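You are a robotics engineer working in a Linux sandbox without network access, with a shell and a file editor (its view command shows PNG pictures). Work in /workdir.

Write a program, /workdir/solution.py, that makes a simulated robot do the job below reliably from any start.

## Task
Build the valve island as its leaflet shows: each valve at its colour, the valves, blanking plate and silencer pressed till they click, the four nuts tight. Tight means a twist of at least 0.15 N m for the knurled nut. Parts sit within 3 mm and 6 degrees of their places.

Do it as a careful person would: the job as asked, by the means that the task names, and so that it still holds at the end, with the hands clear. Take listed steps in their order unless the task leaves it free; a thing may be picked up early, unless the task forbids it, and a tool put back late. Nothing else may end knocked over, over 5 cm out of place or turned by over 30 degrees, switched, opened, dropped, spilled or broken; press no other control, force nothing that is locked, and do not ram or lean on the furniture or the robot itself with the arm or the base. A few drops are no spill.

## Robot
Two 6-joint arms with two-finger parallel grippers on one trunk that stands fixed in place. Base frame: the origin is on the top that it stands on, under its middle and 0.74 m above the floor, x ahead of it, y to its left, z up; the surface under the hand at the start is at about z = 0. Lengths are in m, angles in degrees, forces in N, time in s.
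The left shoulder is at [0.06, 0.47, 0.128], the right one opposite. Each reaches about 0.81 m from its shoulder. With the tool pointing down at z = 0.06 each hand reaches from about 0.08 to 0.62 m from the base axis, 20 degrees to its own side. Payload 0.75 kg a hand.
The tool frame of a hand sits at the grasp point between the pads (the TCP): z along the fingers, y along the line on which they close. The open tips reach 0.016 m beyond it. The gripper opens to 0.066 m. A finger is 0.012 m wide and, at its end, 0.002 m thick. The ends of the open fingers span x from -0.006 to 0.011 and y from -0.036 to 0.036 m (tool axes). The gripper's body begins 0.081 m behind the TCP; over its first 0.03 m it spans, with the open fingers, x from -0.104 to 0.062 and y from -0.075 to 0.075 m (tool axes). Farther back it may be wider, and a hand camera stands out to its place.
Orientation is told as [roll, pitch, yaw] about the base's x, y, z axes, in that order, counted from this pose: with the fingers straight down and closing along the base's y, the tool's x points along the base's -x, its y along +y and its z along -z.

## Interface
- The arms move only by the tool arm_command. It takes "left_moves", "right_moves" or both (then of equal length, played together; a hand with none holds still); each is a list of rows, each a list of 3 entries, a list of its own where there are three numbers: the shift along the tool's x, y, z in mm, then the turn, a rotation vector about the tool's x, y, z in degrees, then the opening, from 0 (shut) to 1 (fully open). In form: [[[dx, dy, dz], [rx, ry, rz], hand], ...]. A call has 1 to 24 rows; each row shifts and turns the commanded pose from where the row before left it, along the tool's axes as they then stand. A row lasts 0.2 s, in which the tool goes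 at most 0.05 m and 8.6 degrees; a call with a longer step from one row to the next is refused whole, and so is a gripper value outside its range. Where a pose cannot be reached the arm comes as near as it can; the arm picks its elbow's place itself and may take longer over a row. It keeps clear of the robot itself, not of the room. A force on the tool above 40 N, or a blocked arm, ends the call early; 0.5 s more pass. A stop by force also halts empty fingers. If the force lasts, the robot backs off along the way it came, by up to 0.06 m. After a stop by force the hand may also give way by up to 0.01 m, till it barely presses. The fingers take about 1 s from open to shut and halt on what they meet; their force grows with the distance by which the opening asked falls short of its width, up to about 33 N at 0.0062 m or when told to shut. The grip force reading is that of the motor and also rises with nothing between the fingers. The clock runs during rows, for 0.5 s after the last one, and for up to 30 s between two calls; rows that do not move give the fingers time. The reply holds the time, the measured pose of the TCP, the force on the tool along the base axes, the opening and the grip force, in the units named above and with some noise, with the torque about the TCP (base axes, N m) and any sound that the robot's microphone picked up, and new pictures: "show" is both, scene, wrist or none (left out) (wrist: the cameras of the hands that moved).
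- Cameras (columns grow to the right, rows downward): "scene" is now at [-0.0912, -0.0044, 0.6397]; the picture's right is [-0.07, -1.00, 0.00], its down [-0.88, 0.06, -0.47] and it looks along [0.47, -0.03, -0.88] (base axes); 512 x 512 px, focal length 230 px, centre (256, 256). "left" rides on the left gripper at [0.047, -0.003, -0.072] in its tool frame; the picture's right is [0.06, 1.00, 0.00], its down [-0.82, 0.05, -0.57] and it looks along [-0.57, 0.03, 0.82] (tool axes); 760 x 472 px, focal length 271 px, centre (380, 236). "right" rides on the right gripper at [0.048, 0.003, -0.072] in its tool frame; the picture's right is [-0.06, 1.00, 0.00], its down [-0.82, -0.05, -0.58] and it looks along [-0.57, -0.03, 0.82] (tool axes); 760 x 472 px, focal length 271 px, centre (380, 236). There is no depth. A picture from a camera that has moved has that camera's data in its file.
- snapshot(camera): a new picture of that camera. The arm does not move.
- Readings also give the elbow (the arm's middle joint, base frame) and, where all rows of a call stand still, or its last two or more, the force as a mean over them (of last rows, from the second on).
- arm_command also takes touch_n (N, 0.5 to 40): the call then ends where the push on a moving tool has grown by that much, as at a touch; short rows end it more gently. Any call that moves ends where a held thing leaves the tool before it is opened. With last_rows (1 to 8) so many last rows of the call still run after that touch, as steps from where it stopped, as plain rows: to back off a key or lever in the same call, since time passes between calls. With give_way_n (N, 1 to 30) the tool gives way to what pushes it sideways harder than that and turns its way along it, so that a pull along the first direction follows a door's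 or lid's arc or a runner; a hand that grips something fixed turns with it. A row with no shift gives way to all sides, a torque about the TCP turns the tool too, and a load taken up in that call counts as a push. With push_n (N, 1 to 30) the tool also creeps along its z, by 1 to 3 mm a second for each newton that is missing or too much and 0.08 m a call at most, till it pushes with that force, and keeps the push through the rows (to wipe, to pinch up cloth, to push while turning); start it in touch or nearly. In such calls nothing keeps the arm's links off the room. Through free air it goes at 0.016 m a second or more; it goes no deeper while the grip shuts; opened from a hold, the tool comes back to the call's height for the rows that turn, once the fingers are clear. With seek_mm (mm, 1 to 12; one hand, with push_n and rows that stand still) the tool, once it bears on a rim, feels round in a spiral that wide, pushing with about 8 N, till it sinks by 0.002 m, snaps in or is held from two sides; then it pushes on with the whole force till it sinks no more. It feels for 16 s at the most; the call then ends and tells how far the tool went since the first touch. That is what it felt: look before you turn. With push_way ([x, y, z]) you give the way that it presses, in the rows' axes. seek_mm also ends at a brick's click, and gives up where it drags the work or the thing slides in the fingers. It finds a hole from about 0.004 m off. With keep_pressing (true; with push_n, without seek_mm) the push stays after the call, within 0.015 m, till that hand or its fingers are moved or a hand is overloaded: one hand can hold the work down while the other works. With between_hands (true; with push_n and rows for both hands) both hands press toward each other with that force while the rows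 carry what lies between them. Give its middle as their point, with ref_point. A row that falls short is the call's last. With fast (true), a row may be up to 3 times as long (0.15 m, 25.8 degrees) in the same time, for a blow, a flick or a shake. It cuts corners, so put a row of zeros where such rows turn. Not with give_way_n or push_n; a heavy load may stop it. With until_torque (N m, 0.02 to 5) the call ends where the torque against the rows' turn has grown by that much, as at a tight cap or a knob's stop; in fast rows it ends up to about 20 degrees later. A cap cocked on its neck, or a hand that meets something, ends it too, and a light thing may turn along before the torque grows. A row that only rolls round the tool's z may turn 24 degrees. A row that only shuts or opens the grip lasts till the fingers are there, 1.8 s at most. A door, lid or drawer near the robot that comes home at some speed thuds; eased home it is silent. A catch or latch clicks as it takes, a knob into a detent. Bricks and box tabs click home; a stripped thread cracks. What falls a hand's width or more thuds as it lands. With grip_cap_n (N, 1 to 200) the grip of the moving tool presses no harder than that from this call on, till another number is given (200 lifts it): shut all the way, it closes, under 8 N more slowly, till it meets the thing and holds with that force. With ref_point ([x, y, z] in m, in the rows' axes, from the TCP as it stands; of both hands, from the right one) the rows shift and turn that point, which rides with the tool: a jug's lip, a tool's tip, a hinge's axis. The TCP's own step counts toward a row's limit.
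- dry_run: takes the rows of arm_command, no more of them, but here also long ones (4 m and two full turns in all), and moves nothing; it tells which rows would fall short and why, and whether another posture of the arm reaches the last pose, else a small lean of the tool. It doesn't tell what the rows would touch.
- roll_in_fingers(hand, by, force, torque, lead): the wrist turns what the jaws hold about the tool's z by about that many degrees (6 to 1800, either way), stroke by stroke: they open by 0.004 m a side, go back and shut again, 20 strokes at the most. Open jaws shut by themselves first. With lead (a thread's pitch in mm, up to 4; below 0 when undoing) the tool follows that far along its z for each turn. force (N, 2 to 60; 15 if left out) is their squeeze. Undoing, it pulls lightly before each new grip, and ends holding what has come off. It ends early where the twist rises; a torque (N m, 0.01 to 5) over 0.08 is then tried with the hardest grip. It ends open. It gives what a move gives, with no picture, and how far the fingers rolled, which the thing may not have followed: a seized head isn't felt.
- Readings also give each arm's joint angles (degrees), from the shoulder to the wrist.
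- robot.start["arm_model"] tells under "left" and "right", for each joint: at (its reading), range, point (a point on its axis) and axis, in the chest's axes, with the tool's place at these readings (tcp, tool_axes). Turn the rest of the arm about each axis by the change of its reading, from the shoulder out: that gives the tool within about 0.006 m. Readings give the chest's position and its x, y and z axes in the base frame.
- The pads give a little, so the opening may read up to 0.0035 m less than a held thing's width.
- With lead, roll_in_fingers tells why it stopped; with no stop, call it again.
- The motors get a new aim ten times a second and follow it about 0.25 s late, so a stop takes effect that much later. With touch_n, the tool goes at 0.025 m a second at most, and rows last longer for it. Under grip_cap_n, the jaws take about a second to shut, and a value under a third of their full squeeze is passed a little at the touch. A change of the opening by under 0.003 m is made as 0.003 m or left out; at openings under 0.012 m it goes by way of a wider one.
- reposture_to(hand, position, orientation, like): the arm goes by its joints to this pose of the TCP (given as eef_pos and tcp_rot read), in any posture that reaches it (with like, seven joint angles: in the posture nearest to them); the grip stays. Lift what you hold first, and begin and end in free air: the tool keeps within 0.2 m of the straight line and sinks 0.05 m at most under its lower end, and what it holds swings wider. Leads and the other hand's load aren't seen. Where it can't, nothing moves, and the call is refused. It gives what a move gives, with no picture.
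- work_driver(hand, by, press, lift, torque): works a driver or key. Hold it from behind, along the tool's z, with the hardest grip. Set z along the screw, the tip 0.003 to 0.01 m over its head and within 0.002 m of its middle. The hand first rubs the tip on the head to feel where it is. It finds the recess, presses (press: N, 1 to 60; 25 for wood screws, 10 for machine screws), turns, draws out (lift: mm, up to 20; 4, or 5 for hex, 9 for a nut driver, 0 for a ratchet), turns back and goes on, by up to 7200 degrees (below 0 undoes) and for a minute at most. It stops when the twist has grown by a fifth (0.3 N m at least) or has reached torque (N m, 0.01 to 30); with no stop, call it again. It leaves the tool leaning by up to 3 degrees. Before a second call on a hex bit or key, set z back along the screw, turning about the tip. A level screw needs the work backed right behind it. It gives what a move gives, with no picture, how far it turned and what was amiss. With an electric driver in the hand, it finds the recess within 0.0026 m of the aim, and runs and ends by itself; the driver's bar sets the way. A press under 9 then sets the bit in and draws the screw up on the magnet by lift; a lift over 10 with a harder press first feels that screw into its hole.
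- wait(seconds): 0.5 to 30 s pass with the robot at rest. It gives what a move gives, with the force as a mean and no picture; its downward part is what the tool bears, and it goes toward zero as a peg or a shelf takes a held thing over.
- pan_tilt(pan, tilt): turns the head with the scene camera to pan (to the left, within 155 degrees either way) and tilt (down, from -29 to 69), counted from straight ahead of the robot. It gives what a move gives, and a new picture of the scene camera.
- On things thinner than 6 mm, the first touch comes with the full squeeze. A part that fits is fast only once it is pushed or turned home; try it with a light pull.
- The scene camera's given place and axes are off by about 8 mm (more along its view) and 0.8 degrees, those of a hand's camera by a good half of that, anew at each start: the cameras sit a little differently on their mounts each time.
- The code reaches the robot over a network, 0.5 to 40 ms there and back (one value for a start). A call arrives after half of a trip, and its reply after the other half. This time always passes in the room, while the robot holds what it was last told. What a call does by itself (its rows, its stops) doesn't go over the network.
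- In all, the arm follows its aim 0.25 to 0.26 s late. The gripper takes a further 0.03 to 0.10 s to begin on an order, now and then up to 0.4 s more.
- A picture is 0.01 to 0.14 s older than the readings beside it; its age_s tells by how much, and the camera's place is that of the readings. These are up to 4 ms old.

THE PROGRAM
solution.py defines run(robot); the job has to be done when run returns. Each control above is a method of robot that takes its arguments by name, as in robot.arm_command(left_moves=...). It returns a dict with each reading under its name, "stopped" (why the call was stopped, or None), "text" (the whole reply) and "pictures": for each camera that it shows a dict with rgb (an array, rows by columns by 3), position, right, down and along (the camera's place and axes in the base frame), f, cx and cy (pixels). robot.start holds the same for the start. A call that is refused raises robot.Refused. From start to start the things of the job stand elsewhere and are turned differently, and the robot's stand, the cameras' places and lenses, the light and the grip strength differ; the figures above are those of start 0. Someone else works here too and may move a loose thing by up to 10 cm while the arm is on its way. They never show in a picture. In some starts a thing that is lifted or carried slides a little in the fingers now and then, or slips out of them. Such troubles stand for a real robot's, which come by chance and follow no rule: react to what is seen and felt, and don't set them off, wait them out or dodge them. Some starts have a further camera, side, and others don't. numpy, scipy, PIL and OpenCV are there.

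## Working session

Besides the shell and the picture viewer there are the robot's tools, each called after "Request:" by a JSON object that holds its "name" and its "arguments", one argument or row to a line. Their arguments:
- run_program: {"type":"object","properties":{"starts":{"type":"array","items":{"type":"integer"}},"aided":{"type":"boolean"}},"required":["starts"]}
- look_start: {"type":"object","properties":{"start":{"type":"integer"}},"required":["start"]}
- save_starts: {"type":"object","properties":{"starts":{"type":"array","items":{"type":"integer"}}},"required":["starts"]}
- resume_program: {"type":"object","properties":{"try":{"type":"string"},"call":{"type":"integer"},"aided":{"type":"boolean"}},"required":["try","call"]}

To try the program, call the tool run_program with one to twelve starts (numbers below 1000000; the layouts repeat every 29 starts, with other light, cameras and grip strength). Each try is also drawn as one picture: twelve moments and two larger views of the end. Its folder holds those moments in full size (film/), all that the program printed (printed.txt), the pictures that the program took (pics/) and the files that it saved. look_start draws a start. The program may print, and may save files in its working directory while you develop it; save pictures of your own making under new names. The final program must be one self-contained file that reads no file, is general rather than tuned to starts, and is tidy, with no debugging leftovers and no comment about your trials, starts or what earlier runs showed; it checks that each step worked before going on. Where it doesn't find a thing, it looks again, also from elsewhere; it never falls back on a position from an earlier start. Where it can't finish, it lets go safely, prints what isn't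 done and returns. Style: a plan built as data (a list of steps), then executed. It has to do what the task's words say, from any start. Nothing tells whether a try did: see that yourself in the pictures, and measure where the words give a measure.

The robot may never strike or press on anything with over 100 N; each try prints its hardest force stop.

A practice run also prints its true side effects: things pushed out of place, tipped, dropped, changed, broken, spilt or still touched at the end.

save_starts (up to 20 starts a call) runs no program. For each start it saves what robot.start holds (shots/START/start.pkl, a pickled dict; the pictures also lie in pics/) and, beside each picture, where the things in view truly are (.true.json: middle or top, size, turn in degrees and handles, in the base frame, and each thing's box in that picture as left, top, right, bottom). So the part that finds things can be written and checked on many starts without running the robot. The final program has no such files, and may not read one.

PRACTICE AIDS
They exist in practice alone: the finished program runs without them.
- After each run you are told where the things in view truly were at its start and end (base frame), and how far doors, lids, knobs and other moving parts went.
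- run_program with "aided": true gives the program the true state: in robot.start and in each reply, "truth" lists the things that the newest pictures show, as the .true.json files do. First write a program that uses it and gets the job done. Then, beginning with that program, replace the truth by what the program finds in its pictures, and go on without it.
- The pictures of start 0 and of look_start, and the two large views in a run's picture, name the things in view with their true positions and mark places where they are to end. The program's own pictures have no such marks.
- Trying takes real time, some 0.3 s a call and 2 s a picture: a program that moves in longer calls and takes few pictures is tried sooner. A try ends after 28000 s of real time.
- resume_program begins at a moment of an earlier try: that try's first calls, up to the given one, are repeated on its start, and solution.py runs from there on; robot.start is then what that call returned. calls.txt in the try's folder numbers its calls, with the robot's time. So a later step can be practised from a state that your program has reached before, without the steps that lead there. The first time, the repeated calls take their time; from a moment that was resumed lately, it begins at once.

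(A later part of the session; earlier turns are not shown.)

```bash
cd /workdir && cat src/c_vision.py
```

```text
# ---------------------------------------------------------------- seeing

Body = namedtuple("Body", "shape pose")
Edges = namedtuple("Edges", "points tangents change")  # in a body's own frame
Fit = namedtuple("Fit", "pose quality count sharpness")


class View:
    """A picture with its camera's pose. The fingers, if they show, hide what lies behind them."""

    def __init__(self, picture, camera, fingers=None):
        self.rgb, self.f = picture["rgb"], picture["f"]
        self.centre = np.array([picture["cx"], picture["cy"]]) - 0.5
        self.camera, self.hiding = camera, [fingers] if fingers else []

    @property
    def eye(self):
        return self.camera[:3, 3]

    def pixels(self, points):
        local = apply(inverse(self.camera), points)
        return local[..., :2] / np.maximum(local[..., 2:], 1) * self.f + self.centre

    def rays(self, pixels):
        flat = (np.asarray(pixels, float) - self.centre) / self.f
        return np.concatenate([flat, np.ones_like(flat[..., :1])], -1) @ self.camera[:3, :3].T

    def at_height(self, pixels, z):
        rays = self.rays(pixels)
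        return self.eye + rays * ((z - self.eye[2]) / np.minimum(rays[..., 2:], -1e-3))

    def looks_down_on(self, point):
        return angle(self.eye - point, Z) < 48

    def shows(self, pixels, margin=2):
        return ((pixels > margin) & (pixels < np.array(self.rgb.shape[1::-1]) - 1 - margin)).all(-1)

    def cover(self, bodies, margin=0):
        """The part of the picture that the bodies take up, with a margin in pixels."""
        mask = np.zeros(self.rgb.shape[:2], np.uint8)
        for shape, where in bodies:
            for corners in apply(where, shape.hulls):
                ahead = (corners - self.eye) @ self.camera[:3, 2] > 5
                if ahead.sum() > 2:
                    outline = np.clip(self.pixels(corners[ahead]), -5000, 5000).round().astype(np.int32)
                    cv2.fillConvexPoly(mask, cv2.convexHull(outline), 1)
        return cv2.dilate(mask, np.ones((2 * margin + 1, 2 * margin + 1)))

    def covers(self, bodies, pixels, margin=0):
        return cv2.remap(self.cover(bodies, margin), pixels.astype(np.float32), None, cv2.INTER_NEAREST) > 0

    def colours(self, pixels, blur=0.0):
        image = self.rgb.astype(np.float32)
        if blur > 0.4:
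            image = cv2.GaussianBlur(image, (0, 0), blur)
        return cv2.remap(image, pixels.astype(np.float32), None, cv2.INTER_CUBIC, borderMode=cv2.BORDER_REPLICATE)


def told_camera(picture):
    axes = Rotation.from_matrix(np.array([picture["right"], picture["down"], picture["along"]]).T).as_matrix()
    return pose(np.array(picture["position"]) * 1000, axes)


def draw(bodies, eye, rays):
    """For each ray: the body that it meets first (-1 for the mat), the solid in it, and the colour there."""
    nearest = np.full(len(rays), np.inf)
    body, solid, colour = np.full(len(rays), -1), np.zeros(len(rays), int), np.tile(MAT, (len(rays), 1))
    for index, (shape, where) in enumerate(bodies):
        origin, local = apply(inverse(where), eye), rays @ where[:3, :3]
        near = np.flatnonzero(norm(np.cross(shape.middle - origin, unit(local))) < norm(shape.size) / 2)
        if len(near):
            depth, solids, normals = shape.hit(origin, local[near])
            first = depth < nearest[near]
            near, solids = near[first], solids[first]
            up = np.clip(normals[first] @ where[2, :3], 0, 1)[:, None]
            nearest[near], body[near], solid[near] = depth[first], index, solids
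            colour[near] = shape.paints[solids, 0] * up + shape.paints[solids, 1] * (1 - up)
    return body, solid, colour


def contrast(rgb):
    """Brightness and two hues, each counted from the mat's."""
    def measures(colour):
        total = colour.sum(-1) + 30
        return np.stack([np.log(total), 2.5 * (colour[..., 0] - colour[..., 1]) / total,
                         2.5 * (colour[..., 2] - colour[..., 1]) / total], -1)
    return np.clip(measures(np.maximum(rgb, 0)) - measures(MAT), -1.2, 1.2).astype(np.float32)


def mat_colour(colours):
    """The mat's colour among these: the commonest of the greenish ones."""
    share = colours[:, 1] / np.maximum(colours[:, [0, 2]].mean(1) + 5, 1)
    greenish = colours[(share > 1.08) & (share < 2.2) & (colours[:, 1] > 30)]
    return np.maximum(np.median(greenish if len(greenish) > 20 else colours, 0), 5)


def search(view, shape, poses, radius, others=(), cells=36, rim=3, weights=(1, 1, 1)):
    """Slides a drawing of the shape in each pose over the table; gives (likeness, pose), the best first."""
    middle = np.mean([apply(p, shape.middle) for p in poses], 0)
    distance = norm(middle - view.eye)
    step = max(norm(shape.size) / cells, 0.7 * distance / view.f)
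    corners = np.vstack([apply(p, shape.corners) for p in poses]) - view.eye
    cast = view.eye + corners * (middle[2] - view.eye[2]) / np.minimum(corners[:, 2:], -1)
    inner, slide = min(math.ceil(np.abs(cast - middle).max() / step) + rim, 2 * cells), math.ceil(radius / step)
    ticks = np.arange(-inner - slide, inner + slide + 1) * step
    grid = middle + ticks[None, :, None] * X + ticks[:, None, None] * Y
    pixels, rays = view.pixels(grid), grid - view.eye
    zoom = step * view.f / distance
    colours = view.colours(pixels, 0.4 * zoom)
    clear = view.shows(pixels) & ~view.covers(view.hiding, pixels, 4)
    if clear.sum() < 100:
        return [(0.0, poses[0])]
    seen = contrast(colours * MAT / mat_colour(colours[clear])) * np.float32(weights)
    clear &= ~view.covers(others, pixels, 1)
    seen *= clear[..., None]
    energy, results = (seen ** 2).sum(2), []
    patch = rays[slide:-slide, slide:-slide]
    for where in poses:
        body, _, colour = draw([Body(shape, where)], view.eye, patch.reshape(-1, 3))
        drawn = contrast(cv2.GaussianBlur(colour.reshape(patch.shape), (0, 0), max(0.6, 0.7 / zoom))) * np.float32(weights)
        mask = cv2.dilate((body == 0).reshape(patch.shape[:2]).astype(np.float32), np.ones((2 * rim + 1,) * 2))
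        own = (drawn ** 2).sum(2)
        shown = cv2.matchTemplate(clear.astype(np.float32), own, cv2.TM_CCORR)
        around = cv2.matchTemplate(energy, mask, cv2.TM_CCORR)
        spread = np.maximum(around, 0.2 * own.sum()) * (0.7 * np.maximum(shown, 0) + 0.3 * own.sum())
        likeness = cv2.matchTemplate(seen, drawn, cv2.TM_CCORR) / np.sqrt(spread + 1e-6)
        _, best, _, (column, row) = cv2.minMaxLoc(likeness)
        results.append((best, pose([(column - slide) * step, (row - slide) * step, 0]) @ where))
    return sorted(results, key=lambda result: -result[0])


def visible_edges(view, body, others, faint=False):
    """The body's edges that show: points, tangents, and the change of colour to expect across them."""
    shape, where = body
    rows = shape.outline(apply(inverse(where), view.eye))
    pixels = view.pixels(apply(where, rows[:, :3]))
    lengthwise = view.pixels(apply(where, rows[:, :3] + rows[:, 3:6])) - pixels
    keep = view.shows(pixels, 6) & (norm(lengthwise) > 0.3 * view.f / norm(apply(where, rows[:, :3]) - view.eye))
    rows, pixels = rows[keep], pixels[keep]
    across = crosswise(view, where, Edges(rows[:, :3], rows[:, 3:6], None))
    rays = view.rays(np.vstack([pixels + offset * across for offset in (-1.2, 1.2, -3.5, 3.5)]))
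    met, solid, colour = (a.reshape(4, len(pixels), *a.shape[1:]) for a in draw([body, *others, *view.hiding], view.eye, rays))
    change = colour[1] - colour[0]
    keep = ((met[:2] == 0) & (solid[:2] == rows[:, 6])).any(0) & (met < 1).all(0)
    if not faint:
        keep &= norm(change) > 0.3 * ((colour[0] + colour[1]).mean(1) / 2 + 25)
        keep &= norm(colour[2] - colour[0]) + norm(colour[3] - colour[1]) < 0.8 * norm(change)
    return Edges(rows[keep, :3], rows[keep, 3:6], change[keep])


def trace(view, body):
    """The body's edges just where this picture shows them, so that the least slip tells in a later one."""
    edges = visible_edges(view, body, [], faint=True)
    edges = edges._replace(change=0 * edges.change)
    if not len(edges.points):
        return edges
    points, across = apply(body.pose, edges.points), crosswise(view, body.pose, edges)
    pixels, depths = view.pixels(points), (points - view.eye) @ view.camera[:3, 2:3]
    offsets, strength = nearest_edges(view, pixels, across, edges.change, 2)
    points = apply(inverse(body.pose), view.eye + depths * view.rays(pixels + offsets[:, None] * across))
    return Edges(*(column[strength > 0.2] for column in edges._replace(points=points)))


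def fit(view, body, looseness, ranges, others=(), axes=np.eye(3), traced=None):
    """Moves the body till its edges, or the traced ones, lie on the picture's; ranges: how far off to look for them.

    looseness: how far it may be off along and about the axes, in mm and degrees.
    The result holds the pose, the share of edge points that were found, their number, and
    the matrix that weighs an error of that pose in its own frame.
    """
    frame = pose(apply(body.pose, body.shape.middle), axes)
    prior = np.diag(1 / np.r_[looseness[:3], np.radians(looseness[3:])] ** 2)
    six, where = np.zeros(6), body.pose
    for reach in ranges:
        edges = traced or visible_edges(view, Body(body.shape, where), others)
        if len(edges.points) < 12:
            return Fit(body.pose, 0.0, 0, np.zeros((6, 6)))
        pixels, across = view.pixels(apply(where, edges.points)), crosswise(view, where, edges)
        offsets, strength = nearest_edges(view, pixels, across, edges.change, reach)
        targets, points = pixels + offsets[:, None] * across, apply(inverse(frame) @ body.pose, edges.points)

        def misses(values):
            return ((view.pixels(apply(frame @ as_pose(values), points)) - targets) * across).sum(1)

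        for width in np.array([1.0, 0.5, 0.25, 0.2]) * reach:
            miss = misses(six)
            slopes = np.array([(misses(six + nudge) - miss) * 1e4 for nudge in np.eye(6) * 1e-4]).T
            weights = strength / (1 + (miss / width) ** 2) ** 2
            normal = slopes.T @ (slopes * weights[:, None])
            six = six - np.linalg.solve(normal + prior, slopes.T @ (weights * miss) + prior @ six)
        where = frame @ as_pose(six) @ inverse(frame) @ body.pose
    found = (np.abs(misses(six)) < 1.0) & (strength > (0.12 if traced else 0.25))
    carry = np.array([as_six(inverse(frame) @ where @ as_pose(nudge) @ inverse(where) @ frame) * 1e4
                      for nudge in np.eye(6) * 1e-4]).T
    return Fit(where, found.mean(), int(found.sum()), carry.T @ normal @ carry)


def sweep(view, where, edges, frame, shifts, axis, turns):
    """The pose, after one of these shifts and turns in the frame, at which the edges lie best on the picture's."""
    edges = Edges(*(column[::2] for column in edges))
    if len(edges.points) < 6:
        return where
    across = 1.5 * crosswise(view, where, edges)
    turned = np.array([frame @ turn(axis, degrees) @ inverse(frame) @ where for degrees in turns])
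    shifts = np.asarray(shifts) @ frame[:3, :3].T
    pixels = view.pixels(np.array([apply(each, edges.points) for each in turned])[:, None] + shifts[:, None])
    before, after = (view.colours((pixels + side * across).reshape(-1, len(across), 2), 1.2) for side in (-1, 1))
    rise = after - before
    clarity = np.minimum(norm(rise) / ((before + after).mean(2) / 2 + 25), 0.5) * ((rise * edges.change).sum(2) >= 0)
    best_turn, best_shift = divmod(clarity.sum(1).argmax(), len(shifts))
    return pose(shifts[best_shift]) @ turned[best_turn]


def crosswise(view, where, edges):
    """The directions in the picture that cross the edges of a body in that pose."""
    here, ahead = (view.pixels(apply(where, edges.points + share * edges.tangents)) for share in (0, 0.1))
    return unit(ahead - here) @ np.array([[0, 1], [-1, 0]])


def nearest_edges(view, pixels, across, change, reach):
    """How far across from each pixel the picture changes colour in the way expected, and how clearly."""
    steps = np.arange(-reach - 1.5, reach + 1.6, 0.5)
    colours = view.colours(pixels[:, None] + steps[None, :, None] * across[:, None], 0.7 if reach < 6 else 1.0)
    rise = colours[:, 4:] - colours[:, :-4]
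    level = (colours[:, 4:] + colours[:, :-4]).mean(2) / 2 + 25
    size = norm(rise) * ((rise * change[:, None]).sum(2) >= 0)
    offsets = steps[3:-3]
    peak = (size[:, 1:-1] >= size[:, :-2]) & (size[:, 1:-1] > size[:, 2:])
    clarity = np.minimum(size / level, 0.5)[:, 1:-1] * 2 * peak
    best = (clarity * np.exp(-0.5 * (offsets / (0.7 * reach)) ** 2)).argmax(1)
    every = np.arange(len(pixels))
    before, top, after = size[every, best], size[every, best + 1], size[every, best + 2]
    fine = np.clip(0.25 * (after - before) / np.maximum(2 * top - before - after, 1e-3), -0.25, 0.25)
    return offsets[best] + fine, clarity[every, best]


def patches(view, known, reach):
    """Places on the mat, within reach of the camera, where it shows something other than the known bodies."""
    grid = np.stack([*np.meshgrid(np.arange(-40, 640, 2.0), np.arange(-660, 660, 2.0)), np.full((660, 340), 10.0)], -1)
    pixels = view.pixels(grid)
    usable = (view.shows(pixels) & (norm(grid - view.eye) < reach) & ((grid - view.eye) @ view.camera[:3, 2] > 10)
              & ~view.covers(list(known) + view.hiding, pixels, round(8 * view.f / view.eye[2])))
    for foot, radius in FEET:
        usable &= norm(grid[..., :2] - foot) > radius
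    if usable.sum() < 500:
        return []
    colours = np.clip(view.colours(pixels, 0.7), 0, 255)
    mat = mat_colour(colours[usable])
    green = opened(usable & (norm(contrast(colours * MAT / mat)[..., 1:]) < 0.17), 9)
    if not green.any():
        return []
    usable &= cv2.fillConvexPoly(np.zeros_like(green), cv2.convexHull(cv2.findNonZero(green)), 1) > 0
    filled = np.where(usable[..., None], colours, mat)
    around = cv2.medianBlur(filled.astype(np.uint8), 75) + np.float32(1)
    odd = usable & (norm(contrast(filled * MAT / around) * [0.45, 1, 1]) > 0.24)
    odd = opened(cv2.morphologyEx(odd.astype(np.uint8), cv2.MORPH_CLOSE, np.ones((5, 5))), 5)
    count, labels, stats, _ = cv2.connectedComponentsWithStats(odd)
    depth = cv2.distanceTransform(odd, cv2.DIST_L2, 3)
    return [grid.reshape(-1, 3)[(depth * (labels == label)).argmax()] * [1, 1, 0]
            for label in sorted(range(1, count), key=lambda label: -stats[label, 4]) if stats[label, 4] > 50]


def opened(mask, width):
    """The mask without what is narrower than that."""
    return cv2.morphologyEx(mask.astype(np.uint8), cv2.MORPH_OPEN, np.ones((width, width)))


def visibility(view, body, others):
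    """The share of the body that the picture shows."""
    corners = body.shape.corners
    points = apply(body.pose, corners + 0.1 * (np.repeat(body.shape.hulls.mean(1), 16, 0) - corners))
    first = draw([body, *others, *view.hiding], view.eye, points - view.eye)[0]
    return np.mean(view.shows(view.pixels(points)) & ((points - view.eye) @ view.camera[:3, 2] > 10) & (first == 0))


def pixels_round(view, body):
    """A grid of pixels, a millimetre apart at the body, that covers it and a rim round it."""
    pixels = np.clip(view.pixels(apply(body.pose, body.shape.corners)), 0, view.rgb.shape[1::-1])
    step = view.f / norm(apply(body.pose, body.shape.middle) - view.eye)
    ticks = [np.arange(low - 12 * step, high + 12 * step, step) for low, high in zip(pixels.min(0), pixels.max(0))]
    return np.stack(np.meshgrid(*ticks), -1)


def presence(view, body, others):
    """The share of the body's place in the picture that looks more like it than like what would lie behind it."""
    grid = pixels_round(view, body)
    rays = view.rays(grid).reshape(-1, 3)
    met, _, there = draw([body, *others, *view.hiding], view.eye, rays)
    there, gone = contrast(there), contrast(draw([*others, *view.hiding], view.eye, rays)[2])
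    seen = contrast(view.colours(grid, 0.7).reshape(-1, 3) * MAT / mat_colour(view.rgb[::8, ::8].reshape(-1, 3) + 0.0))
    telling = view.shows(grid).ravel() & (met == 0) & (norm(there - gone) > 0.6)
    return (norm(seen - there) < norm(seen - gone))[telling].sum() / max(telling.sum(), 1)


def evidence(view, body, others):
    """For each square millimetre of the body that shows: how much more like its paint it is than like the mat."""
    grid = pixels_round(view, body)
    met, _, paints = draw([body, *others, *view.hiding], view.eye, view.rays(grid).reshape(-1, 3))
    shown, colours = view.shows(grid).ravel(), view.colours(grid, 0.7).reshape(-1, 3)
    own, bare = shown & (met == 0), shown & (met < 0)
    if not own.any() or not bare.any():
        return np.zeros(1)
    seen, drawn = contrast(colours[own] * MAT / mat_colour(colours[bare])), contrast(paints[own])
    light, hue, paint_hue = seen[:, 0], seen[:, 1:], 0.75 * drawn[:, 1:]
    shadow_hue = np.clip(hue, 0.25 * np.minimum(light, 0)[:, None], 0)
    from_mat = (norm(hue - shadow_hue) / 0.07) ** 2 + (light / np.where(light > 0, 0.35, 0.7)) ** 2
    from_paint = (norm(hue - paint_hue) / (0.12 + 0.3 * norm(paint_hue))) ** 2 + ((light - drawn[:, 0]) / 0.6) ** 2
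    return np.exp(-from_paint / 2) - np.exp(-from_mat / 2)


Match = namedtuple("Match", "likeness kind pose")


def recognise(view, place, others, upset):
    """The kinds and resting poses that are most like what the picture shows near the place, the best first."""
    rough, weights = [], (0.4 if view.hiding else 1, 1, 1)
    for kind in UPS:
        for up in UPS[kind][0] + UPS[kind][1] * (kind in upset):
            yaws = [0] if kind in ROUND and abs(up[2]) == 1 else range(0, 360, 30)
            poses = [pose(place) @ turn(Z, yaw) @ resting(kind, up) for yaw in yaws]
            rough += [Match(likeness, kind, where)
                      for likeness, where in search(view, SHAPES[kind], poses, 32, others, 22, 3, weights)[:2]]
    fine = []
    for _, kind, where in sorted(rough, key=lambda match: -match.likeness)[:5]:
        about = pose(apply(where, SHAPES[kind].middle))
        poses = [about @ turn(Z, yaw) @ inverse(about) @ where for yaw in range(-15, 16, 5)]
        likeness, where = search(view, SHAPES[kind], poses, 8, others, 44, 5, weights)[0]
        fine.append(Match(likeness, kind, where))
    return sorted(fine, key=lambda match: -match.likeness)
```

```bash
cd /workdir && cat src/d_arm.py src/e_room.py
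```

```text
# ---------------------------------------------------------------- one arm

FULL_GAP = 66.0
NEAR_ENOUGH = np.radians([0.03, 0.1, 0.07, 0.1, 0.1, 0.15])  # a joint isn't moved for less
RUN_UP = np.radians([0.15, 0.3, 0.3, 0.3, 0.3, 0.3])  # after so much, a joint's friction has settled
STIFFNESS = np.array([75, 240, 260, 60, 110, 15])  # in N m per radian


class Trouble(Exception):
    """A step went otherwise than meant; it is looked at again and repeated."""


def lag(joints, way):
    """How far weight and friction keep each joint from its aim after a move that way (1, -1, or 0 for midway)."""
    out = norm(chain(pose(), joints)[2][:2]) / 100 - 4
    middle, play = np.array([[0, -0.87 - 0.29 * out, -0.43, 0, 0, 0], [0.09, 0.64 + 0.15 * out, 0.36, 0.15, 0.14, 0.1]])
    return np.radians(middle + way * play)


class Arm:
    """Speaks in true poses: the readings are corrected by the joints' offsets and the camera's true mount."""

    def __init__(self, robot, side):
        self.robot, self.side = robot, side
        self.shoulder, self.offsets, self.opening = SHOULDER[side], np.zeros(6), FULL_GAP
        self.clicks, self.failures, self.trim = 0, [], np.zeros(6)
        self.note(robot.start)
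        self.aim = self.read
        self.told_mount = inverse(self.tool) @ told_camera(robot.start["pictures"][side])
        self.mount = self.told_mount
        self.relax()

    def note(self, reply):
        def reading(name):
            return np.array(reply[f"{self.side}_{name}"], float)

        axes = Rotation.from_euler("xyz", reading("tcp_rot"), degrees=True).as_matrix() @ FINGERS_DOWN
        coarse = np.radians(np.delete(reading("joint angles"), 2)) * JOINT_SIGNS[self.side]
        fine = backward(SHOULDER[self.side], pose(reading("eef_pos") * 1000, axes))
        self.read = fine if np.abs(fine - coarse).max() < 0.1 else coarse
        self.gap, self.twist = float(reading("finger_gap")) * 1000, -reading("moment") @ axes[:, 2]
        self.clicks += "snap" in reply["text"]
        self.force = reading("ft_force")
        hear(reply, self)
        return reply

    @property
    def joints(self):
        return self.read + self.offsets

    @property
    def tool(self):
        return forward(self.shoulder, self.joints)

    def reach(self, tool):
        """The true joint angles for a pose of the tool, or None if the arm can't take it."""
        joints = backward(self.shoulder, tool)
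        return joints if slack(joints) > 0 else None

    def raised(self, joints, height):
        """These joint angles with the tool higher: straight up if it can be, else by the shoulder alone."""
        tool = forward(self.shoulder, joints)
        lifted = self.reach(pose(Z * height) @ tool)
        tipped = joints - np.eye(6)[1] * height / max(norm((tool - self.shoulder)[:3, 3]), 250)
        return tipped if lifted is None or np.abs(lifted - joints).max() > 1 else lifted

    def command(self, aim):
        """Aims the motors at these readings, which lie close to the present ones."""
        tool = forward(SHOULDER[self.side], aim)
        turns = Rotation.from_matrix(tool[:3, :3] @ FINGERS_DOWN).as_euler("xyz", degrees=True)
        like = np.insert(np.degrees(aim) * JOINT_SIGNS[self.side], 2, 0)
        try:
            self.note(self.robot.reposture_to(hand=self.side, position=(tool[:3, 3] / 1000).tolist(),
                                              orientation=turns.tolist(), like=like.tolist()))
        except self.robot.Refused as refusal:
            log("refused", refusal)
            self.send([self.row(each) for each in steps(self.aim, aim, 10)][:24])
        self.aim = aim

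    def relax(self):
        """Stays where it is and stops pressing."""
        self.way = np.zeros(6)
        self.command(self.read + lag(self.read, 0))

    def send(self, rows, **options):
        return self.note(self.robot.arm_command(**{f"{self.side}_moves": rows}, **options))

    def row(self, aim):
        """The row that takes the commanded pose on to these joint readings."""
        step = as_six(inverse(forward(self.shoulder, self.aim)) @ forward(self.shoulder, aim))
        self.aim = aim
        return [step[:3].tolist(), np.degrees(step[3:]).tolist(), self.opening / FULL_GAP]

    def drive(self, aims, stride, pause=1):
        """Takes the motors' aim through these readings, a stride a row; tells why it was stopped, if it was."""
        rows = [self.row(each) for aim in aims for each in steps(self.aim, aim, stride)]
        rows += [self.row(self.aim)] * pause
        for first in range(0, len(rows), 24):
            stopped = self.send(rows[first:first + 24])["stopped"]
            if stopped:
                self.aim = self.read
                self.relax()
                return stopped
        return None

    def aims_along(self, path):
        """The aims that take the joints through these true angles."""
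        for last, joints in zip([self.joints, *path], path):
            moves = np.abs(joints - last) > NEAR_ENOUGH
            self.way = np.where(moves, np.sign(joints - last), self.way)
            yield np.where(moves, joints, last) - self.offsets + lag(joints, self.way)

    def follow(self, path, stride=30.0):
        """Goes through true joint angles."""
        self.trim = np.zeros(6)
        stopped = self.drive(self.aims_along(path), stride)
        if stopped:
            raise Trouble(f"the {self.side} arm was {stopped}")
        self.check_arrival(forward(self.shoulder, path[-1]), 15)

    def check_arrival(self, goal, within):
        if norm((self.tool - goal)[:3, 3]) > within:
            log("      short", (self.tool - goal)[:3, 3], goal[:3, 3])
            self.failures.append(goal)
            raise Trouble(f"the {self.side} arm didn't get where it was sent")

    def joints_for(self, tool):
        joints = backward(self.shoulder, tool)
        if slack(joints) < -0.9:
            self.failures.append(tool)
            raise Trouble(f"the {self.side} arm is at the end of its reach")
        return joints

    def glide(self, goal):
        """Goes straight to a pose of the tool."""
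        start = self.tool
        six = as_six(inverse(start) @ goal)
        count = max(1, math.ceil(norm(six[:3]) / 15), math.ceil(norm(six[3:]) / 0.1))
        path = [self.reach(start @ as_pose(six * index / count)) for index in range(1, count)]
        self.follow([joints for joints in path if joints is not None] + [self.joints_for(goal)], stride=12)

    def rise(self, height):
        """Goes up by that much, or as far as it gets."""
        self.drive(self.aims_along([self.raised(self.joints, height * share) for share in (0.25, 0.5, 0.75, 1)]), 12)

    def downward(self, tool):
        """The way that each joint turns as the tool goes down from this pose."""
        return np.where(backward(self.shoulder, pose(-Z * 5) @ tool) > backward(self.shoulder, tool), 1, -1)

    def alight(self, goal, within=0.4):
        """Comes down exactly to a pose of the tool. With the same run-up each time, friction is the same each time."""
        joints, self.way = self.joints_for(goal), self.downward(goal)
        above = joints - self.way * np.maximum(self.way * (joints - self.raised(joints, 10)), RUN_UP)
        for _ in range(4):
            self.command(above - self.offsets + lag(joints, -self.way) + self.trim)
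            self.command(joints - self.offsets + lag(joints, self.way) + self.trim)
            log("      miss", (self.tool - goal)[:3, 3], np.degrees(self.joints - joints))
            self.trim = np.clip(self.trim + 0.8 * (joints - self.joints), -0.012, 0.012)
            if norm((self.tool - goal)[:3, 3] * [1, 1, 0.4]) < within:
                break
        self.check_arrival(goal, 4)

    def lower(self, most):
        """Goes straight down by that much, or till the tool bears on something with a few newtons."""
        start, way = self.tool, self.downward(self.tool)
        lead = self.aim - self.joints + lag(self.joints, way) - lag(self.joints, self.way)
        for depth in np.linspace(0, most, math.ceil(most / 7) + 1)[1:]:
            joints = self.reach(pose(-Z * depth) @ start)
            if joints is None or self.drive([joints + lead], 3, pause=0) or (self.tool - start)[2, 3] + depth > 5:
                break
            log("      sank", round(depth, 1), (self.tool - start)[:3, 3])
        log("      lowered", (self.tool - start)[:3, 3])
        self.relax()

    def press(self, force):
        """Presses straight down with that force for a moment, by aiming the soft joints beyond where they stand."""
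        sinking = [self.tool[2, 3] - forward(self.shoulder, self.joints + each)[2, 3] for each in 1e-3 * np.eye(6)]
        torques = force * np.array(sinking)
        self.drive([self.read + torques / STIFFNESS + lag(self.read, np.sign(torques))], 14, pause=3)
        log("      pressed", force, self.force, self.clicks, self.tool[:3, 3])
        self.relax()

    def grip(self, opening):
        self.opening = min(opening, FULL_GAP)
        self.send([self.row(self.aim)] * 3)

    @property
    def wrist(self):
        return math.degrees(self.joints[5])

    def roll(self, degrees, pause=0, **options):
        """Turns the last joint alone, then stands still for some rows; tells why it was stopped, if it was."""
        count = max(1, math.ceil(abs(degrees) / 23))
        self.aim = self.aim + np.eye(6)[5] * math.radians(degrees)
        turning = [[0, 0, 0], [0, 0, degrees / count], self.opening / FULL_GAP]
        stopped = self.send([turning] * count + [self.row(self.aim)] * pause, **options)["stopped"]
        if stopped:
            self.aim = self.read
            self.relax()
        return stopped

    def photograph(self):
        return self.robot.snapshot(camera=self.side)["pictures"][self.side]

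    def view(self):
        return View(self.photograph(), self.tool @ self.mount, Body(fingers_shape(self.gap), self.tool))


def steps(start, end, stride):
    """Joint angles from after the start to the end, at most a stride and 6 degrees of the tool apart."""
    tools = [forward(pose(), start + (end - start) * share) for share in np.linspace(0, 1, 9)]
    moves = np.array([as_six(inverse(a) @ b) for a, b in zip(tools, tools[1:])])
    count = max(1, math.ceil(8 * max(norm(moves[:, :3]).max() / stride, norm(moves[:, 3:]).max() / math.radians(6))))
    return [start + (end - start) * (index + 1) / count for index in range(count)]


Sighting = namedtuple("Sighting", "arm read seen sharpness")


def calibrate(arms, sightings, manifold):
    """Sets the arms' offsets, mounts and shoulders so that all sightings of the manifold agree on where it stands.

    Gives that pose, and how badly each sighting misses it, in units of its own uncertainty.
    """
    top = pose(Z * TOP)
    carry = np.eye(6)
    carry[:3, 3:] = TOP * np.cross(Z, np.eye(3))
    floor = np.diag(np.r_[0.2, 0.2, 0.3, np.radians([1.0, 0.25, 0.1])] ** 2)
    scatters = [carry @ np.linalg.inv(s.sharpness + 1e-4 * np.eye(6)) @ carry.T + floor for s in sightings]
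    weights = [np.linalg.cholesky(np.linalg.inv(scatter)).T for scatter in scatters]
    spread = np.r_[np.radians([1.5, 0.12, 0.4, 4, 1.5, 2.5]), 3, 3, 4, np.radians([0.5] * 3), 1.5, 3, 0.3, 0.007, 0.007]

    def adopt(values):
        for arm, own in zip(arms, values[3:].reshape(-1, len(spread)) * spread):
            arm.offsets, arm.mount = own[:6], arm.told_mount @ as_pose(own[6:12])
            arm.shoulder = SHOULDER[arm.side] @ as_pose(np.r_[own[12:], 0])
        return manifold @ as_pose([values[0], values[1], 0, 0, 0, values[2] / 100])

    def misses(values):
        where = adopt(values) @ top
        cameras = [forward(s.arm.shoulder, s.read + s.arm.offsets) @ s.arm.mount for s in sightings]
        return np.concatenate([w @ as_six(inverse(camera @ s.seen @ top) @ where)
                               for w, camera, s in zip(weights, cameras, sightings)] + [values[3:], values[:3] / 50])

    result = least_squares(misses, np.zeros(3 + len(spread) * len(arms)), loss="soft_l1", f_scale=2, max_nfev=30)
    return adopt(result.x), norm(result.fun[:6 * len(sightings)].reshape(-1, 6))


# ---------------------------------------------------------------- keeping clear of things

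FIXTURES = Shape([box((-125, 10), (-28, 28), (0, 700), "black"), rod(-20, 0, 50, (0, 25), "grey"),
                  *(box((-150, 160), (y - 100, y + 100), (0, 60), "black") for y in (-470, 470)),
                  *(rod(60, y, 75, (0, 170), "black") for y in (-470, 470)),
                  box((630, 800), (-800, 800), (0, 90), "grey"), box((730, 800), (-800, 800), (0, 800), "white")])
CRUISE = 90  # longer moves keep above this height, which no loose thing reaches


@functools.cache
def hand_balls(gap):
    """Rows of x, y, z and radius in the tool's frame that cover the hand."""
    rows = [(x, y, -100, 22) for x in (-15, 15) for y in (-56, -28, 0, 28, 56)]
    rows += [(47, 0, -80, 18), (-80, 0, -108, 30), (-50, 0, -110, 20)]
    rows += [(0, 0, z, 48) for z in (-145, -180, -215)]
    for s in (-1, 1):
        rows += [(x, s * (gap / 2 + 14), z, 16) for x in (-15, 15) for z in (-50, -70)]
        for z in (15.5, 9, 1, -8, -18, -28, -38):
            up = (15.7 - z) / 55
            rows += [(x, s * (gap / 2 + y), z, 0) for x in np.linspace(-3 - 17.5 * up, 7.5 + 11.5 * up, 3)
                     for y in (4 * up, 2 + 19 * up)]
    return np.array(rows)


def arm_balls(arm, joints, gap, held=None):
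    """The same in the base frame, with the forearm and with a body that rides in the tool's frame."""
    tool, elbow, wrist = chain(arm.shoulder, joints)
    own = hand_balls(round(gap))
    if held:
        own = np.vstack([own, np.c_[apply(held.pose, held.shape.corners), np.zeros(len(held.shape.corners))]])
    forearm = np.c_[np.linspace(elbow, wrist, 6), np.full(6, 42)]
    return np.vstack([np.c_[apply(tool, own[:, :3]), own[:, 3]], forearm])


def clearance(balls, bodies, table=0.0):
    """The least distance from the balls to the bodies and to the table, which counts as that much lower."""
    centres, radii = balls[:, :3], balls[:, 3]
    least = (centres[:, 2] - radii).min() + table
    for shape, where in bodies:
        local = (centres - where[:3, 3]) @ where[:3, :3]
        near = norm(np.maximum(np.abs(local - shape.middle) - shape.size / 2, 0)) - radii < least
        if near.any():
            least = min(least, (shape.clearance(local[near]) - radii[near]).min())
    return least


def route(arm, goal, bodies, held=None, margin=20.0):
    """Joint angles to pass through on the way to the goal, the way as low and short as is clear; else None."""
    def room(path):
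        return clearance(np.vstack([arm_balls(arm, joints, arm.opening, held) for joints in path]), bodies)

    def leg_is_clear(a, b):
        path = steps(a, b, 12.0)
        ends = min(room([a]), room([b]))
        return room(path) >= min(margin, 0.8 * ends, ends - 1)

    def drawn_in(joints, height):
        out = rotation(Z * joints[0])
        inner = backward(arm.shoulder, arm.shoulder @ pose(out @ [280, 0, height - 128], out @ FINGERS_DOWN))
        return np.r_[inner[:5], joints[5]]

    start = arm.joints
    far = norm((arm.tool - forward(arm.shoulder, goal))[:2, 3]) > 70
    lifts = [max(far * CRUISE - clearance(arm_balls(arm, end, arm.opening, held), []), 0) for end in (start, goal)]
    ways = [[arm.raised(end, lift + more) for end, lift in zip((start, goal), lifts) if lift + more]
            for more in (0, 40, 80, 130)]
    ways += [[arm.raised(start, height), drawn_in(start, level), drawn_in(goal, level), arm.raised(goal, height)]
             for level in (200, 290) for height in (50, 0, 110)]
    for way in ways:
        path = [start, *way, goal]
        if all(room([joints]) >= min(margin, room([start]), room([goal])) for joints in way) \
                and all(leg_is_clear(a, b) for a, b in zip(path, path[1:])):
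            return path[1:]
    return None


def tool_axes(yaw, lean=0.0, toward=0.0):
    """Fingers down and turned by yaw, then leant so that they point toward that heading."""
    return (turn(Z, toward) @ turn(Y, -lean) @ turn(Z, yaw - toward))[:3, :3] @ FINGERS_DOWN


def viewing(point, axes, distance):
    """The pose of the tool whose camera sees the point from that far, ahead of the fingers."""
    return pose(point - axes @ (np.array([47, 0, -72]) + distance * unit(np.array([-0.2, 0, 1]))), axes)
```

```bash
cd /workdir && cat src/f_cell.py src/g_grips.py
```

```text
# ---------------------------------------------------------------- the cell: what is where

class Thing:
    """A loose part. Its quality tells how well its edges fitted the last near picture; 0 before there was one."""

    def __init__(self, kind, where, quality=0.0):
        self.kind, self.pose, self.quality = kind, where, quality

    @property
    def middle(self):
        return apply(self.pose, SHAPES[self.kind].middle)

    @property
    def body(self):
        return Body(SHAPES[self.kind], self.pose)

    @property
    def lies_oddly(self):
        usual = [abs(up[2]) for up in UPS[self.kind][0]] == [0]
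        return abs(self.pose[2, 2]) > 0.5 if usual else all(angle(self.pose[2, :3], up) > 30 for up in UPS[self.kind][0])

    def lookalikes(self):
        """Things that take up nearly the same room."""
        if self.kind in VALVES:
            return [Thing(kind, self.pose) for kind in VALVES if kind != self.kind]
        flip = pose(Z * SHAPES[self.kind].size[2]) @ turn(Y, 180)
        turns = {"coil": [turn(Z, 90), turn(Z, 180), turn(Z, 270), flip], "nut": [flip],
                 "blanking plate": [turn(Z, 180), flip]}.get(self.kind, [])
        things = [Thing(self.kind, self.pose @ each) for each in turns]
        return [thing for thing in things if apply(thing.pose, thing.body.shape.corners)[:, 2].min() > -4]


def level(where):
    """The pose flat on the table that is nearest to this one."""
    return pose(where[:3, 3] * [1, 1, 0]) @ turn(Z, heading(where[:3, 0]))


class Cell:
    """The two arms, and what is known of the things on the table."""

    def __init__(self, robot):
        self.robot = robot
        self.arms = [Arm(robot, side) for side in SHOULDER]
        self.manifold = pose([270, -40, 0])
        self.leaflet = pose([400, -50, 0]) @ turn(Z, -90)
        self.mounted, self.loose, self.looks = [], [], []
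        self.upset = set()  # the kinds of which one may have come to lie in an unusual way
        self.held, self.last_place = None, self.manifold[:3, 3]
        self.head_error = np.eye(4)

    @property
    def island(self):
        return Body(island_shape(tuple(self.mounted)), self.manifold)

    def island_without(self, step):
        return Body(island_shape(tuple(other for other in self.mounted if other != step)), self.manifold)

    def surroundings(self):
        return [Body(FIXTURES, np.eye(4)), Body(SHAPES["leaflet"], self.leaflet)]

    def bodies(self, but=None):
        return [*self.surroundings(), self.island] + [t.body for t in self.loose if t is not but]

    def go(self, arm, joints, margin=20.0):
        """Moves through free air, with the other arm parked."""
        for other in self.arms:
            if other is not arm:
                self.park(other)
        self.travel(arm, joints, margin)

    def travel(self, arm, joints, margin=20.0):
        path = route(arm, joints, self.bodies(), self.held and self.held.body, margin)
        if path is None:
            arm.failures.append(forward(arm.shoulder, joints))
            raise Trouble(f"the {arm.side} arm has no clear way")
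        arm.follow(path)

    def park(self, arm):
        home = arm.reach(arm.shoulder @ pose([230, 0, 140], FINGERS_DOWN))
        if np.abs(arm.joints - home).max() > 0.15:
            self.travel(arm, home)

    def overview(self):
        """A picture of the head's camera with both arms out of the way."""
        for arm in self.arms:
            self.park(arm)
        picture = self.robot.snapshot(camera="scene")["pictures"]["scene"]
        return View(picture, self.head_error @ told_camera(picture))

    def find_manifold(self, view):
        shape = self.island.shape
        poses = [pose([270, -40, 0]) @ turn(Z, yaw) for yaw in range(0, 360, 10)]
        rough = search(view, shape, poses, 280, self.surroundings()[:1], cells=40)[0][1]
        poses = [rough @ turn(Z, yaw + flip) for yaw in (-5, 0, 5) for flip in (0, 180)]
        likeness, where = search(view, shape, poses, 25, cells=100)[0]
        if likeness < 0.6:
            raise Trouble("the manifold is not in sight")
        self.manifold = level(fit(view, Body(shape, where), [8, 8, 0.1, 0.1, 0.1, 3], (3, 2, 2)).pose)

    def find_leaflet(self, view):
        poses = [pose([430, -60, 0]) @ turn(Z, yaw) for yaw in range(-120, -59, 3)]
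        self.leaflet = search(view, SHAPES["leaflet's foot"], poses, 190, [self.island], cells=70, rim=6)[0][1]

    def sight_manifold(self, view, yaws, radius):
        """The manifold as it seems to stand in a picture whose camera's pose is only roughly known."""
        shape = self.island.shape
        fits = []
        for _, where in search(view, shape, [self.manifold @ turn(Z, yaw) for yaw in yaws], radius, cells=80)[:3]:
            fits.append(fit(view, Body(shape, where), [15, 15, 15, 5, 5, 5], (14, 10, 7, 5, 3, 2)))
            if fits[-1].quality > 0.8:
                break
        return max(fits, key=lambda result: result.quality)

    def gauge_postures(self, arm, count):
        """Postures as unlike each other as can be, from which the arm's camera sees the manifold."""
        random, bodies, postures = np.random.default_rng(1), self.bodies(), []
        for _ in range(1500):
            point = apply(self.manifold, [random.uniform(-110, 110), 0, TOP])
            axes = tool_axes(random.uniform(0, 360), random.uniform(0, 35), random.uniform(0, 360))
            tool = viewing(point, axes, random.uniform(205, 260))
            joints = arm.reach(tool)
            if joints is not None and tool[2, 3] > 140 and clearance(arm_balls(arm, joints, FULL_GAP), bodies) > 55:
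                postures.append(joints)
            if len(postures) == 120:
                break
        chosen = sorted(postures, key=lambda joints: norm(joints - arm.joints))[:1]
        while postures and len(chosen) < count:
            chosen.append(max(postures, key=lambda q: norm((q - np.array(chosen)) * [1, 1, 1, 1.5, 1.5, 0.5]).min()))
        return chosen[:1] + sorted(chosen[1:], key=lambda joints: joints[5])

    def measure_arms(self):
        """Finds each arm's joint offsets and camera mount from pictures of the manifold."""
        sightings = []
        for arm in self.arms:
            own = []
            for joints in self.gauge_postures(arm, 10):
                try:
                    self.go(arm, joints, 45)
                except Trouble:
                    continue
                view = arm.view()
                yaws = [yaw + flip for yaw in range(-12, 13, 4) for flip in (0, 180)[:1 if own or sightings else 2]]
                seen = self.sight_manifold(view, yaws if len(own) < 2 else (-3, 0, 3), 55)
                log("gauge", arm.side, np.degrees(joints).round(), round(seen.quality, 2), seen.count)
                if seen.quality > 0.75 and seen.count > 100:
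                    if angle(seen.pose[:3, 0], self.manifold[:3, 0]) > 90:
                        self.manifold = self.manifold @ turn(Z, 180)
                    own.append(Sighting(arm, arm.read, inverse(view.camera) @ seen.pose, seen.sharpness))
                    self.manifold, _ = calibrate(self.arms, sightings + own, self.manifold)
            if len(own) < 6:
                raise Trouble(f"the {arm.side} camera saw too little of the manifold")
            sightings += own
        self.manifold, misses = calibrate(self.arms, sightings, self.manifold)
        log("misses", misses.round(1), [(np.degrees(a.offsets).round(2), a.mount[:3, 3].round(1)) for a in self.arms])
        if np.percentile(misses, 80) > 6:
            raise Trouble("the pictures of the manifold don't agree")

    def correct_head(self, view):
        """Corrects the pose of the head's camera by the manifold, whose place the arms have measured."""
        shape = self.island.shape
        rough = search(view, shape, [self.manifold @ turn(Z, yaw) for yaw in (-2, 0, 2)], 40, cells=100)[0][1]
        seen = fit(view, Body(shape, rough), [8, 8, 8, 0.1, 0.1, 3], (3, 2, 2))
        if seen.quality > 0.6:
            shift = self.manifold @ inverse(seen.pose)
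            self.head_error, view.camera = shift @ self.head_error, shift @ view.camera

    def survey(self, view):
        """Takes stock of the loose things anew from a picture of the head's camera."""
        self.loose = []
        self.discover(view, 1100, self.spot)

    def discover(self, view, reach, examine):
        """Adds the things that the picture shows and that aren't known yet."""
        tried = []
        for _ in range(3):
            places = [p for p in patches(view, self.bodies(), reach) if all(norm(p - t) > 15 for t in tried)]
            for place in places:
                tried.append(place)
                if clearance(np.array([[*place[:2], 10, 0]]), [t.body for t in self.loose]) > 2:
                    examine(view, place)
            if not places:
                break

    def spot(self, view, place):
        """Adds the thing at that place in a far picture."""
        others = self.bodies()
        for upset in [(), self.upset][:1 + bool(self.upset)]:
            match = recognise(view, place, others, upset)[0]
            thing = Thing(match.kind, match.pose)
            if match.likeness > 0.68 and visibility(view, thing.body, others) > 0.6:
                return self.loose.append(thing)

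    def identify(self, view, place, guesses=()):
        """Adds the thing at that place in a near picture, if the picture looks down on it steeply enough."""
        def weigh(thing):
            self.sharpen(view, thing, 10 if thing in guesses else 4)
            gain = evidence(view, thing.body, others)
            sure = thing.quality > 0.48 and gain.mean() > 0.1
            return sure, math.log(max(gain.sum(), 1)) + thing.quality - 0.2 * thing.lies_oddly

        if not view.looks_down_on(place):
            return
        others = self.bodies()
        things = [Thing(match.kind, match.pose) for match in recognise(view, place, others, self.upset)]
        weights = {thing: weigh(thing) for thing in [*things, *guesses] if visibility(view, thing.body, others) > 0.6}
        if weights:
            weights.update({thing: weigh(thing) for thing in max(weights, key=weights.get).lookalikes()})
            thing = max(weights, key=weights.get)
            log("   identify", place.round(), thing.kind, thing.middle.round(), np.round(weights[thing], 2), round(thing.quality, 2))
            if weights[thing][0]:
                self.loose.append(thing)

    def sharpen(self, view, thing, radius):
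        """Fits the edges of a loose thing, within that radius of where it is thought to be, to a near picture."""
        others = self.bodies(but=thing)
        turns = [0] if len(equivalents(thing.kind, thing.pose)) > 1 else range(-9, 10, 3)
        edges = visible_edges(view, thing.body, others)
        where = sweep(view, thing.pose, edges, pose(thing.middle), lattice(radius, 1, X, Y), Z, turns)
        seen = fit(view, Body(thing.body.shape, where), [2, 2, 0.5, 0.5, 0.5, 4], (5, 3, 2), others)
        thing.quality = seen.quality
        if seen.quality > 0.4:
            thing.pose = seen.pose

    def notice(self, view, point, radius=95):
        """Brings up to date what is known of the loose things round a point, from a hand's picture."""
        for thing in sorted(self.loose, key=lambda t: norm(t.middle - point)):
            if norm(thing.middle - point) < radius and visibility(view, thing.body, self.bodies(but=thing)) > 0.8:
                before = thing.quality
                if before:
                    self.sharpen(view, thing, 6)
                if thing.quality < max(0.5, before - 0.2):
                    thing.quality = 0
                    if view.looks_down_on(thing.middle * [1, 1, 0]):
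                        self.loose.remove(thing)
                        self.identify(view, thing.middle * [1, 1, 0], [thing])
        self.discover(view, 330, self.identify)

    def inspect(self, point, arms):
        """Looks at what lies on the table round a point."""
        point = point * [1, 1, 0]
        self.notice(self.look_from_above(point, arms).view(), point)

    def look_from_above(self, point, arms):
        """Takes the camera of one of these arms as steeply over a point as can be, to a new side each time."""
        bodies, choices = self.bodies(), []
        for arm, yaw, lean, distance in itertools.product(arms, range(0, 360, 30), (0, 15, 30, 45, 55), (205, 245)):
            tool = viewing(point, tool_axes(yaw, lean, heading(point - arm.shoulder[:3, 3])), distance)
            joints, eye = arm.reach(tool), (tool @ arm.mount)[:3, 3]
            if joints is not None:
                stale = sum(norm(eye - earlier) < 45 and norm(point - aim) < 20 for earlier, aim in self.looks)
                cost = angle(eye - point, Z) + distance / 4 + 4 * norm(joints - arm.joints) + 25 * stale
                choices.append((cost, arm, joints, eye))
        for _, arm, joints, eye in sorted(choices, key=lambda choice: choice[0]):
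            if clearance(arm_balls(arm, joints, FULL_GAP), bodies) > 25:
                self.looks.append((eye, point))
                arm.opening = FULL_GAP
                self.go(arm, joints)
                return arm
        raise Trouble("no hand can look at the place")
# ---------------------------------------------------------------- choosing grips

PAD, TIPS = np.array([0, 0, 11.5]), np.array([2.2, 0, 15.7])  # in the tool's frame: where the fingers hold, and end
TAKING_LEAN, PUTTING_LEAN = 47, 68  # how far the hand may lean to take a thing from the table, and to put it down
# For each kind: where the fingertips may hold it, the direction in which they close, its width there,
# what that hold costs beside the best, and whether it is steady enough for mounting.
HOLDS = {
    **{kind: [((0, 0, 22), X, 30, 0, True), ((0, STEM_Y, 48), Y, 9, 3, False), ((0, 0, 20), Y, 60, 6, False)]
       for kind in VALVES},
    "blanking plate": [((0, 0, 11), X, 30, 0, True), ((0, 0, 10), Z, 20, 3, False), ((0, 0, 10), Y, 60, 6, True)],
    "coil": [((0, 0, 16), X, 28, 0, True), ((0, 6, 15), Y, 40, 3, False), ((0, -8, 14), Z, 28, 4, False)],
    "silencer": [((0, 0, 36), X, 18, 0, True)],
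    "nut": [((0, 0, 9.5), X, 23, 0, True)],
}
Grip = namedtuple("Grip", "number pose width cost steady")  # the pose is the tool's, in the thing's frame
Way = namedtuple("Way", "cost arm grip start stop")  # poses of the thing; no stop where it goes to its seat


@functools.cache
def grips(kind):
    result = []
    for point, closing, width, cost, steady in HOLDS[kind]:
        first = np.roll(closing, 1)
        for y, degrees in itertools.product((closing, -closing), range(0, 360, 15)):
            z = apply(turn(closing, degrees), first)
            axes = np.array([np.cross(y, z), y, z]).T
            tool, balls = pose(point - axes @ PAD, axes), hand_balls(min(width + 10, FULL_GAP))
            if (SHAPES[kind].clearance(apply(tool, balls[:, :3])) - balls[:, 3]).min() > 1:
                result.append(Grip(len(result), tool, width, cost, steady))
    return result


def equivalents(kind, where):
    """The poses that can't be told from this one."""
    if kind not in ROUND:
        return [where]
    if abs(where[2, 2]) > 0.9:
        return [where @ turn(Z, yaw) for yaw in range(0, 360, 20)]
    x = unit(np.cross(Z, where[:3, 2]))
    return [pose(where[:3, 3], np.array([x, np.cross(where[:3, 2], x), where[:3, 2]]).T)]


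def nearest_equivalent(kind, where, like):
    """The pose that can't be told from this one and is turned most nearly as the other is."""
    if kind not in ROUND:
        return where
    return where @ turn(Z, heading(where[:3, :3].T @ like[:3, 0]))


def strain(arm, tools, lift=25.0, most_lean=PUTTING_LEAN):
    """What it costs the arm to take each of these poses and one a little higher: inf where it can't."""
    lean = np.degrees(np.arccos(np.clip(-tools[..., 2, 2], -1, 1)))
    room = np.minimum(slack(backward(arm.shoulder, tools)), slack(backward(arm.shoulder, pose(Z * lift) @ tools)))
    usable = (room > 0) & (lean < most_lean) & (np.abs(tools[..., 2, 1]) < 0.25)
    hemmed = np.maximum(235 - norm((tools @ [0, 0, -60, 1] - arm.shoulder[:, 3])[..., :2]), 0) / 8
    failed = sum(6 * (norm((tools - tool)[..., :3, 3]) < 80) * (norm((tools - tool)[..., :3, :3]).max(-1) < 0.3)
                 for tool in arm.failures)
    return np.where(usable, (lean / 25) ** 2 + lean / 15 + np.maximum(12 - room, 0) / 4 + hemmed + failed, np.inf)


def room_for(arm, tool, opening, bodies):
    """How near the hand comes to anything at this pose and on its last stretch to it."""
    joints = [backward(arm.shoulder, tool @ pose(-Z * back)) for back in (0, 15, 35)]
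    balls = [arm_balls(arm, q, opening) for q in joints if not np.isnan(q).any()]
    return clearance(np.vstack(balls), bodies, table=1.0) if balls else -1


def best_opening(arm, tool, width, bodies):
    """The widest opening up to 12 mm a side that keeps clear of the bodies, or None."""
    for spare, needed in ((24, 4), (16, 3), (10, 2), (6, 1.5)):
        opening = min(width + spare, FULL_GAP)
        if room_for(arm, tool, opening, bodies) > needed:
            return opening
    return None


def ways_to_hold(arms, kind, poses, bodies, lift=25.0, lean=TAKING_LEAN):
    """For each arm and grip that work at one of these poses of a thing: the cost and the cheapest such pose."""
    ways, options = {}, grips(kind)
    tools = np.array(poses)[:, None] @ np.array([grip.pose for grip in options])
    for arm in arms:
        costs = strain(arm, tools, lift, lean)
        for number, grip in enumerate(options):
            for index in np.argsort(costs[:, number])[:8]:
                if np.isinf(costs[index, number]):
                    break
                opening = best_opening(arm, tools[index, number], grip.width, bodies)
                if opening:
                    tight = (min(grip.width + 24, FULL_GAP) - opening) / 12
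                    ways[arm, number] = costs[index, number] + grip.cost + tight, poses[index]
                    break
    return ways


def free_spots(kind, bodies):
    """Places in front of the robot where the thing can be put down with room round it."""
    spots = np.array([(x, y, 10.0) for x in range(70, 460, 25) for y in range(-350, 351, 25)])
    distance = np.min([shape.clearance(apply(inverse(where), spots)) for shape, where in bodies], 0)
    need = norm(SHAPES[kind].size[:2]) / 2 + 12
    return spots[distance > need] * [1, 1, 0], np.maximum(need + 30 - distance[distance > need], 0) / 15


def stopover(kind, starts, ends, ups, toward, bodies):
    """The cheapest way to put the thing down with one of these sides up, where one of the ends can take it."""
    options = grips(kind)
    spots, cramped = free_spots(kind, bodies)
    rests = np.array([turn(Z, yaw) @ resting(kind, up) for up in ups for yaw in range(0, 360, 20)])
    poses = np.array([pose(spot) for spot in spots])[:, None] @ rests
    begin = next(iter(starts.values()))[1][:3, 3]
    detour = (norm(spots - begin) + 0.7 * norm(spots - toward)) / 150 + cramped

    def cheapest(ways, lean):
        keys = [key for key in sorted(ways, key=lambda key: ways[key][0])
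                if (rests @ options[key[1]].pose)[:, 2, 2].min() < -math.cos(math.radians(lean))][:24]
        costs = [strain(arm, poses @ options[number].pose, 25, lean) + ways[arm, number][0] for arm, number in keys]
        return keys, np.array(costs).reshape(len(keys), *poses.shape[:2])

    def first_clear(keys, costs, where):
        for index in np.argsort(costs)[:6]:
            arm, number = keys[index]
            opening = min(options[number].width + 16, FULL_GAP)
            if np.isfinite(costs[index]) and room_for(arm, where @ options[number].pose, opening, bodies) > 3:
                return keys[index]
        return None

    (put_keys, put), (take_keys, take) = cheapest(starts, PUTTING_LEAN), cheapest(ends, TAKING_LEAN)
    if not put_keys or (ends and not take_keys):
        return None
    total = put.min(0) + (take.min(0) if ends else 0) + detour[:, None]
    for flat in np.argsort(total, None)[:600]:
        i, j = np.unravel_index(flat, total.shape)
        if np.isinf(total[i, j]):
            break
        key = first_clear(put_keys, put[:, i, j], poses[i, j])
        if key and (not ends or first_clear(take_keys, take[:, i, j], poses[i, j])):
            return Way(total[i, j], key[0], options[key[1]], starts[key][1], poses[i, j])
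    return None
```

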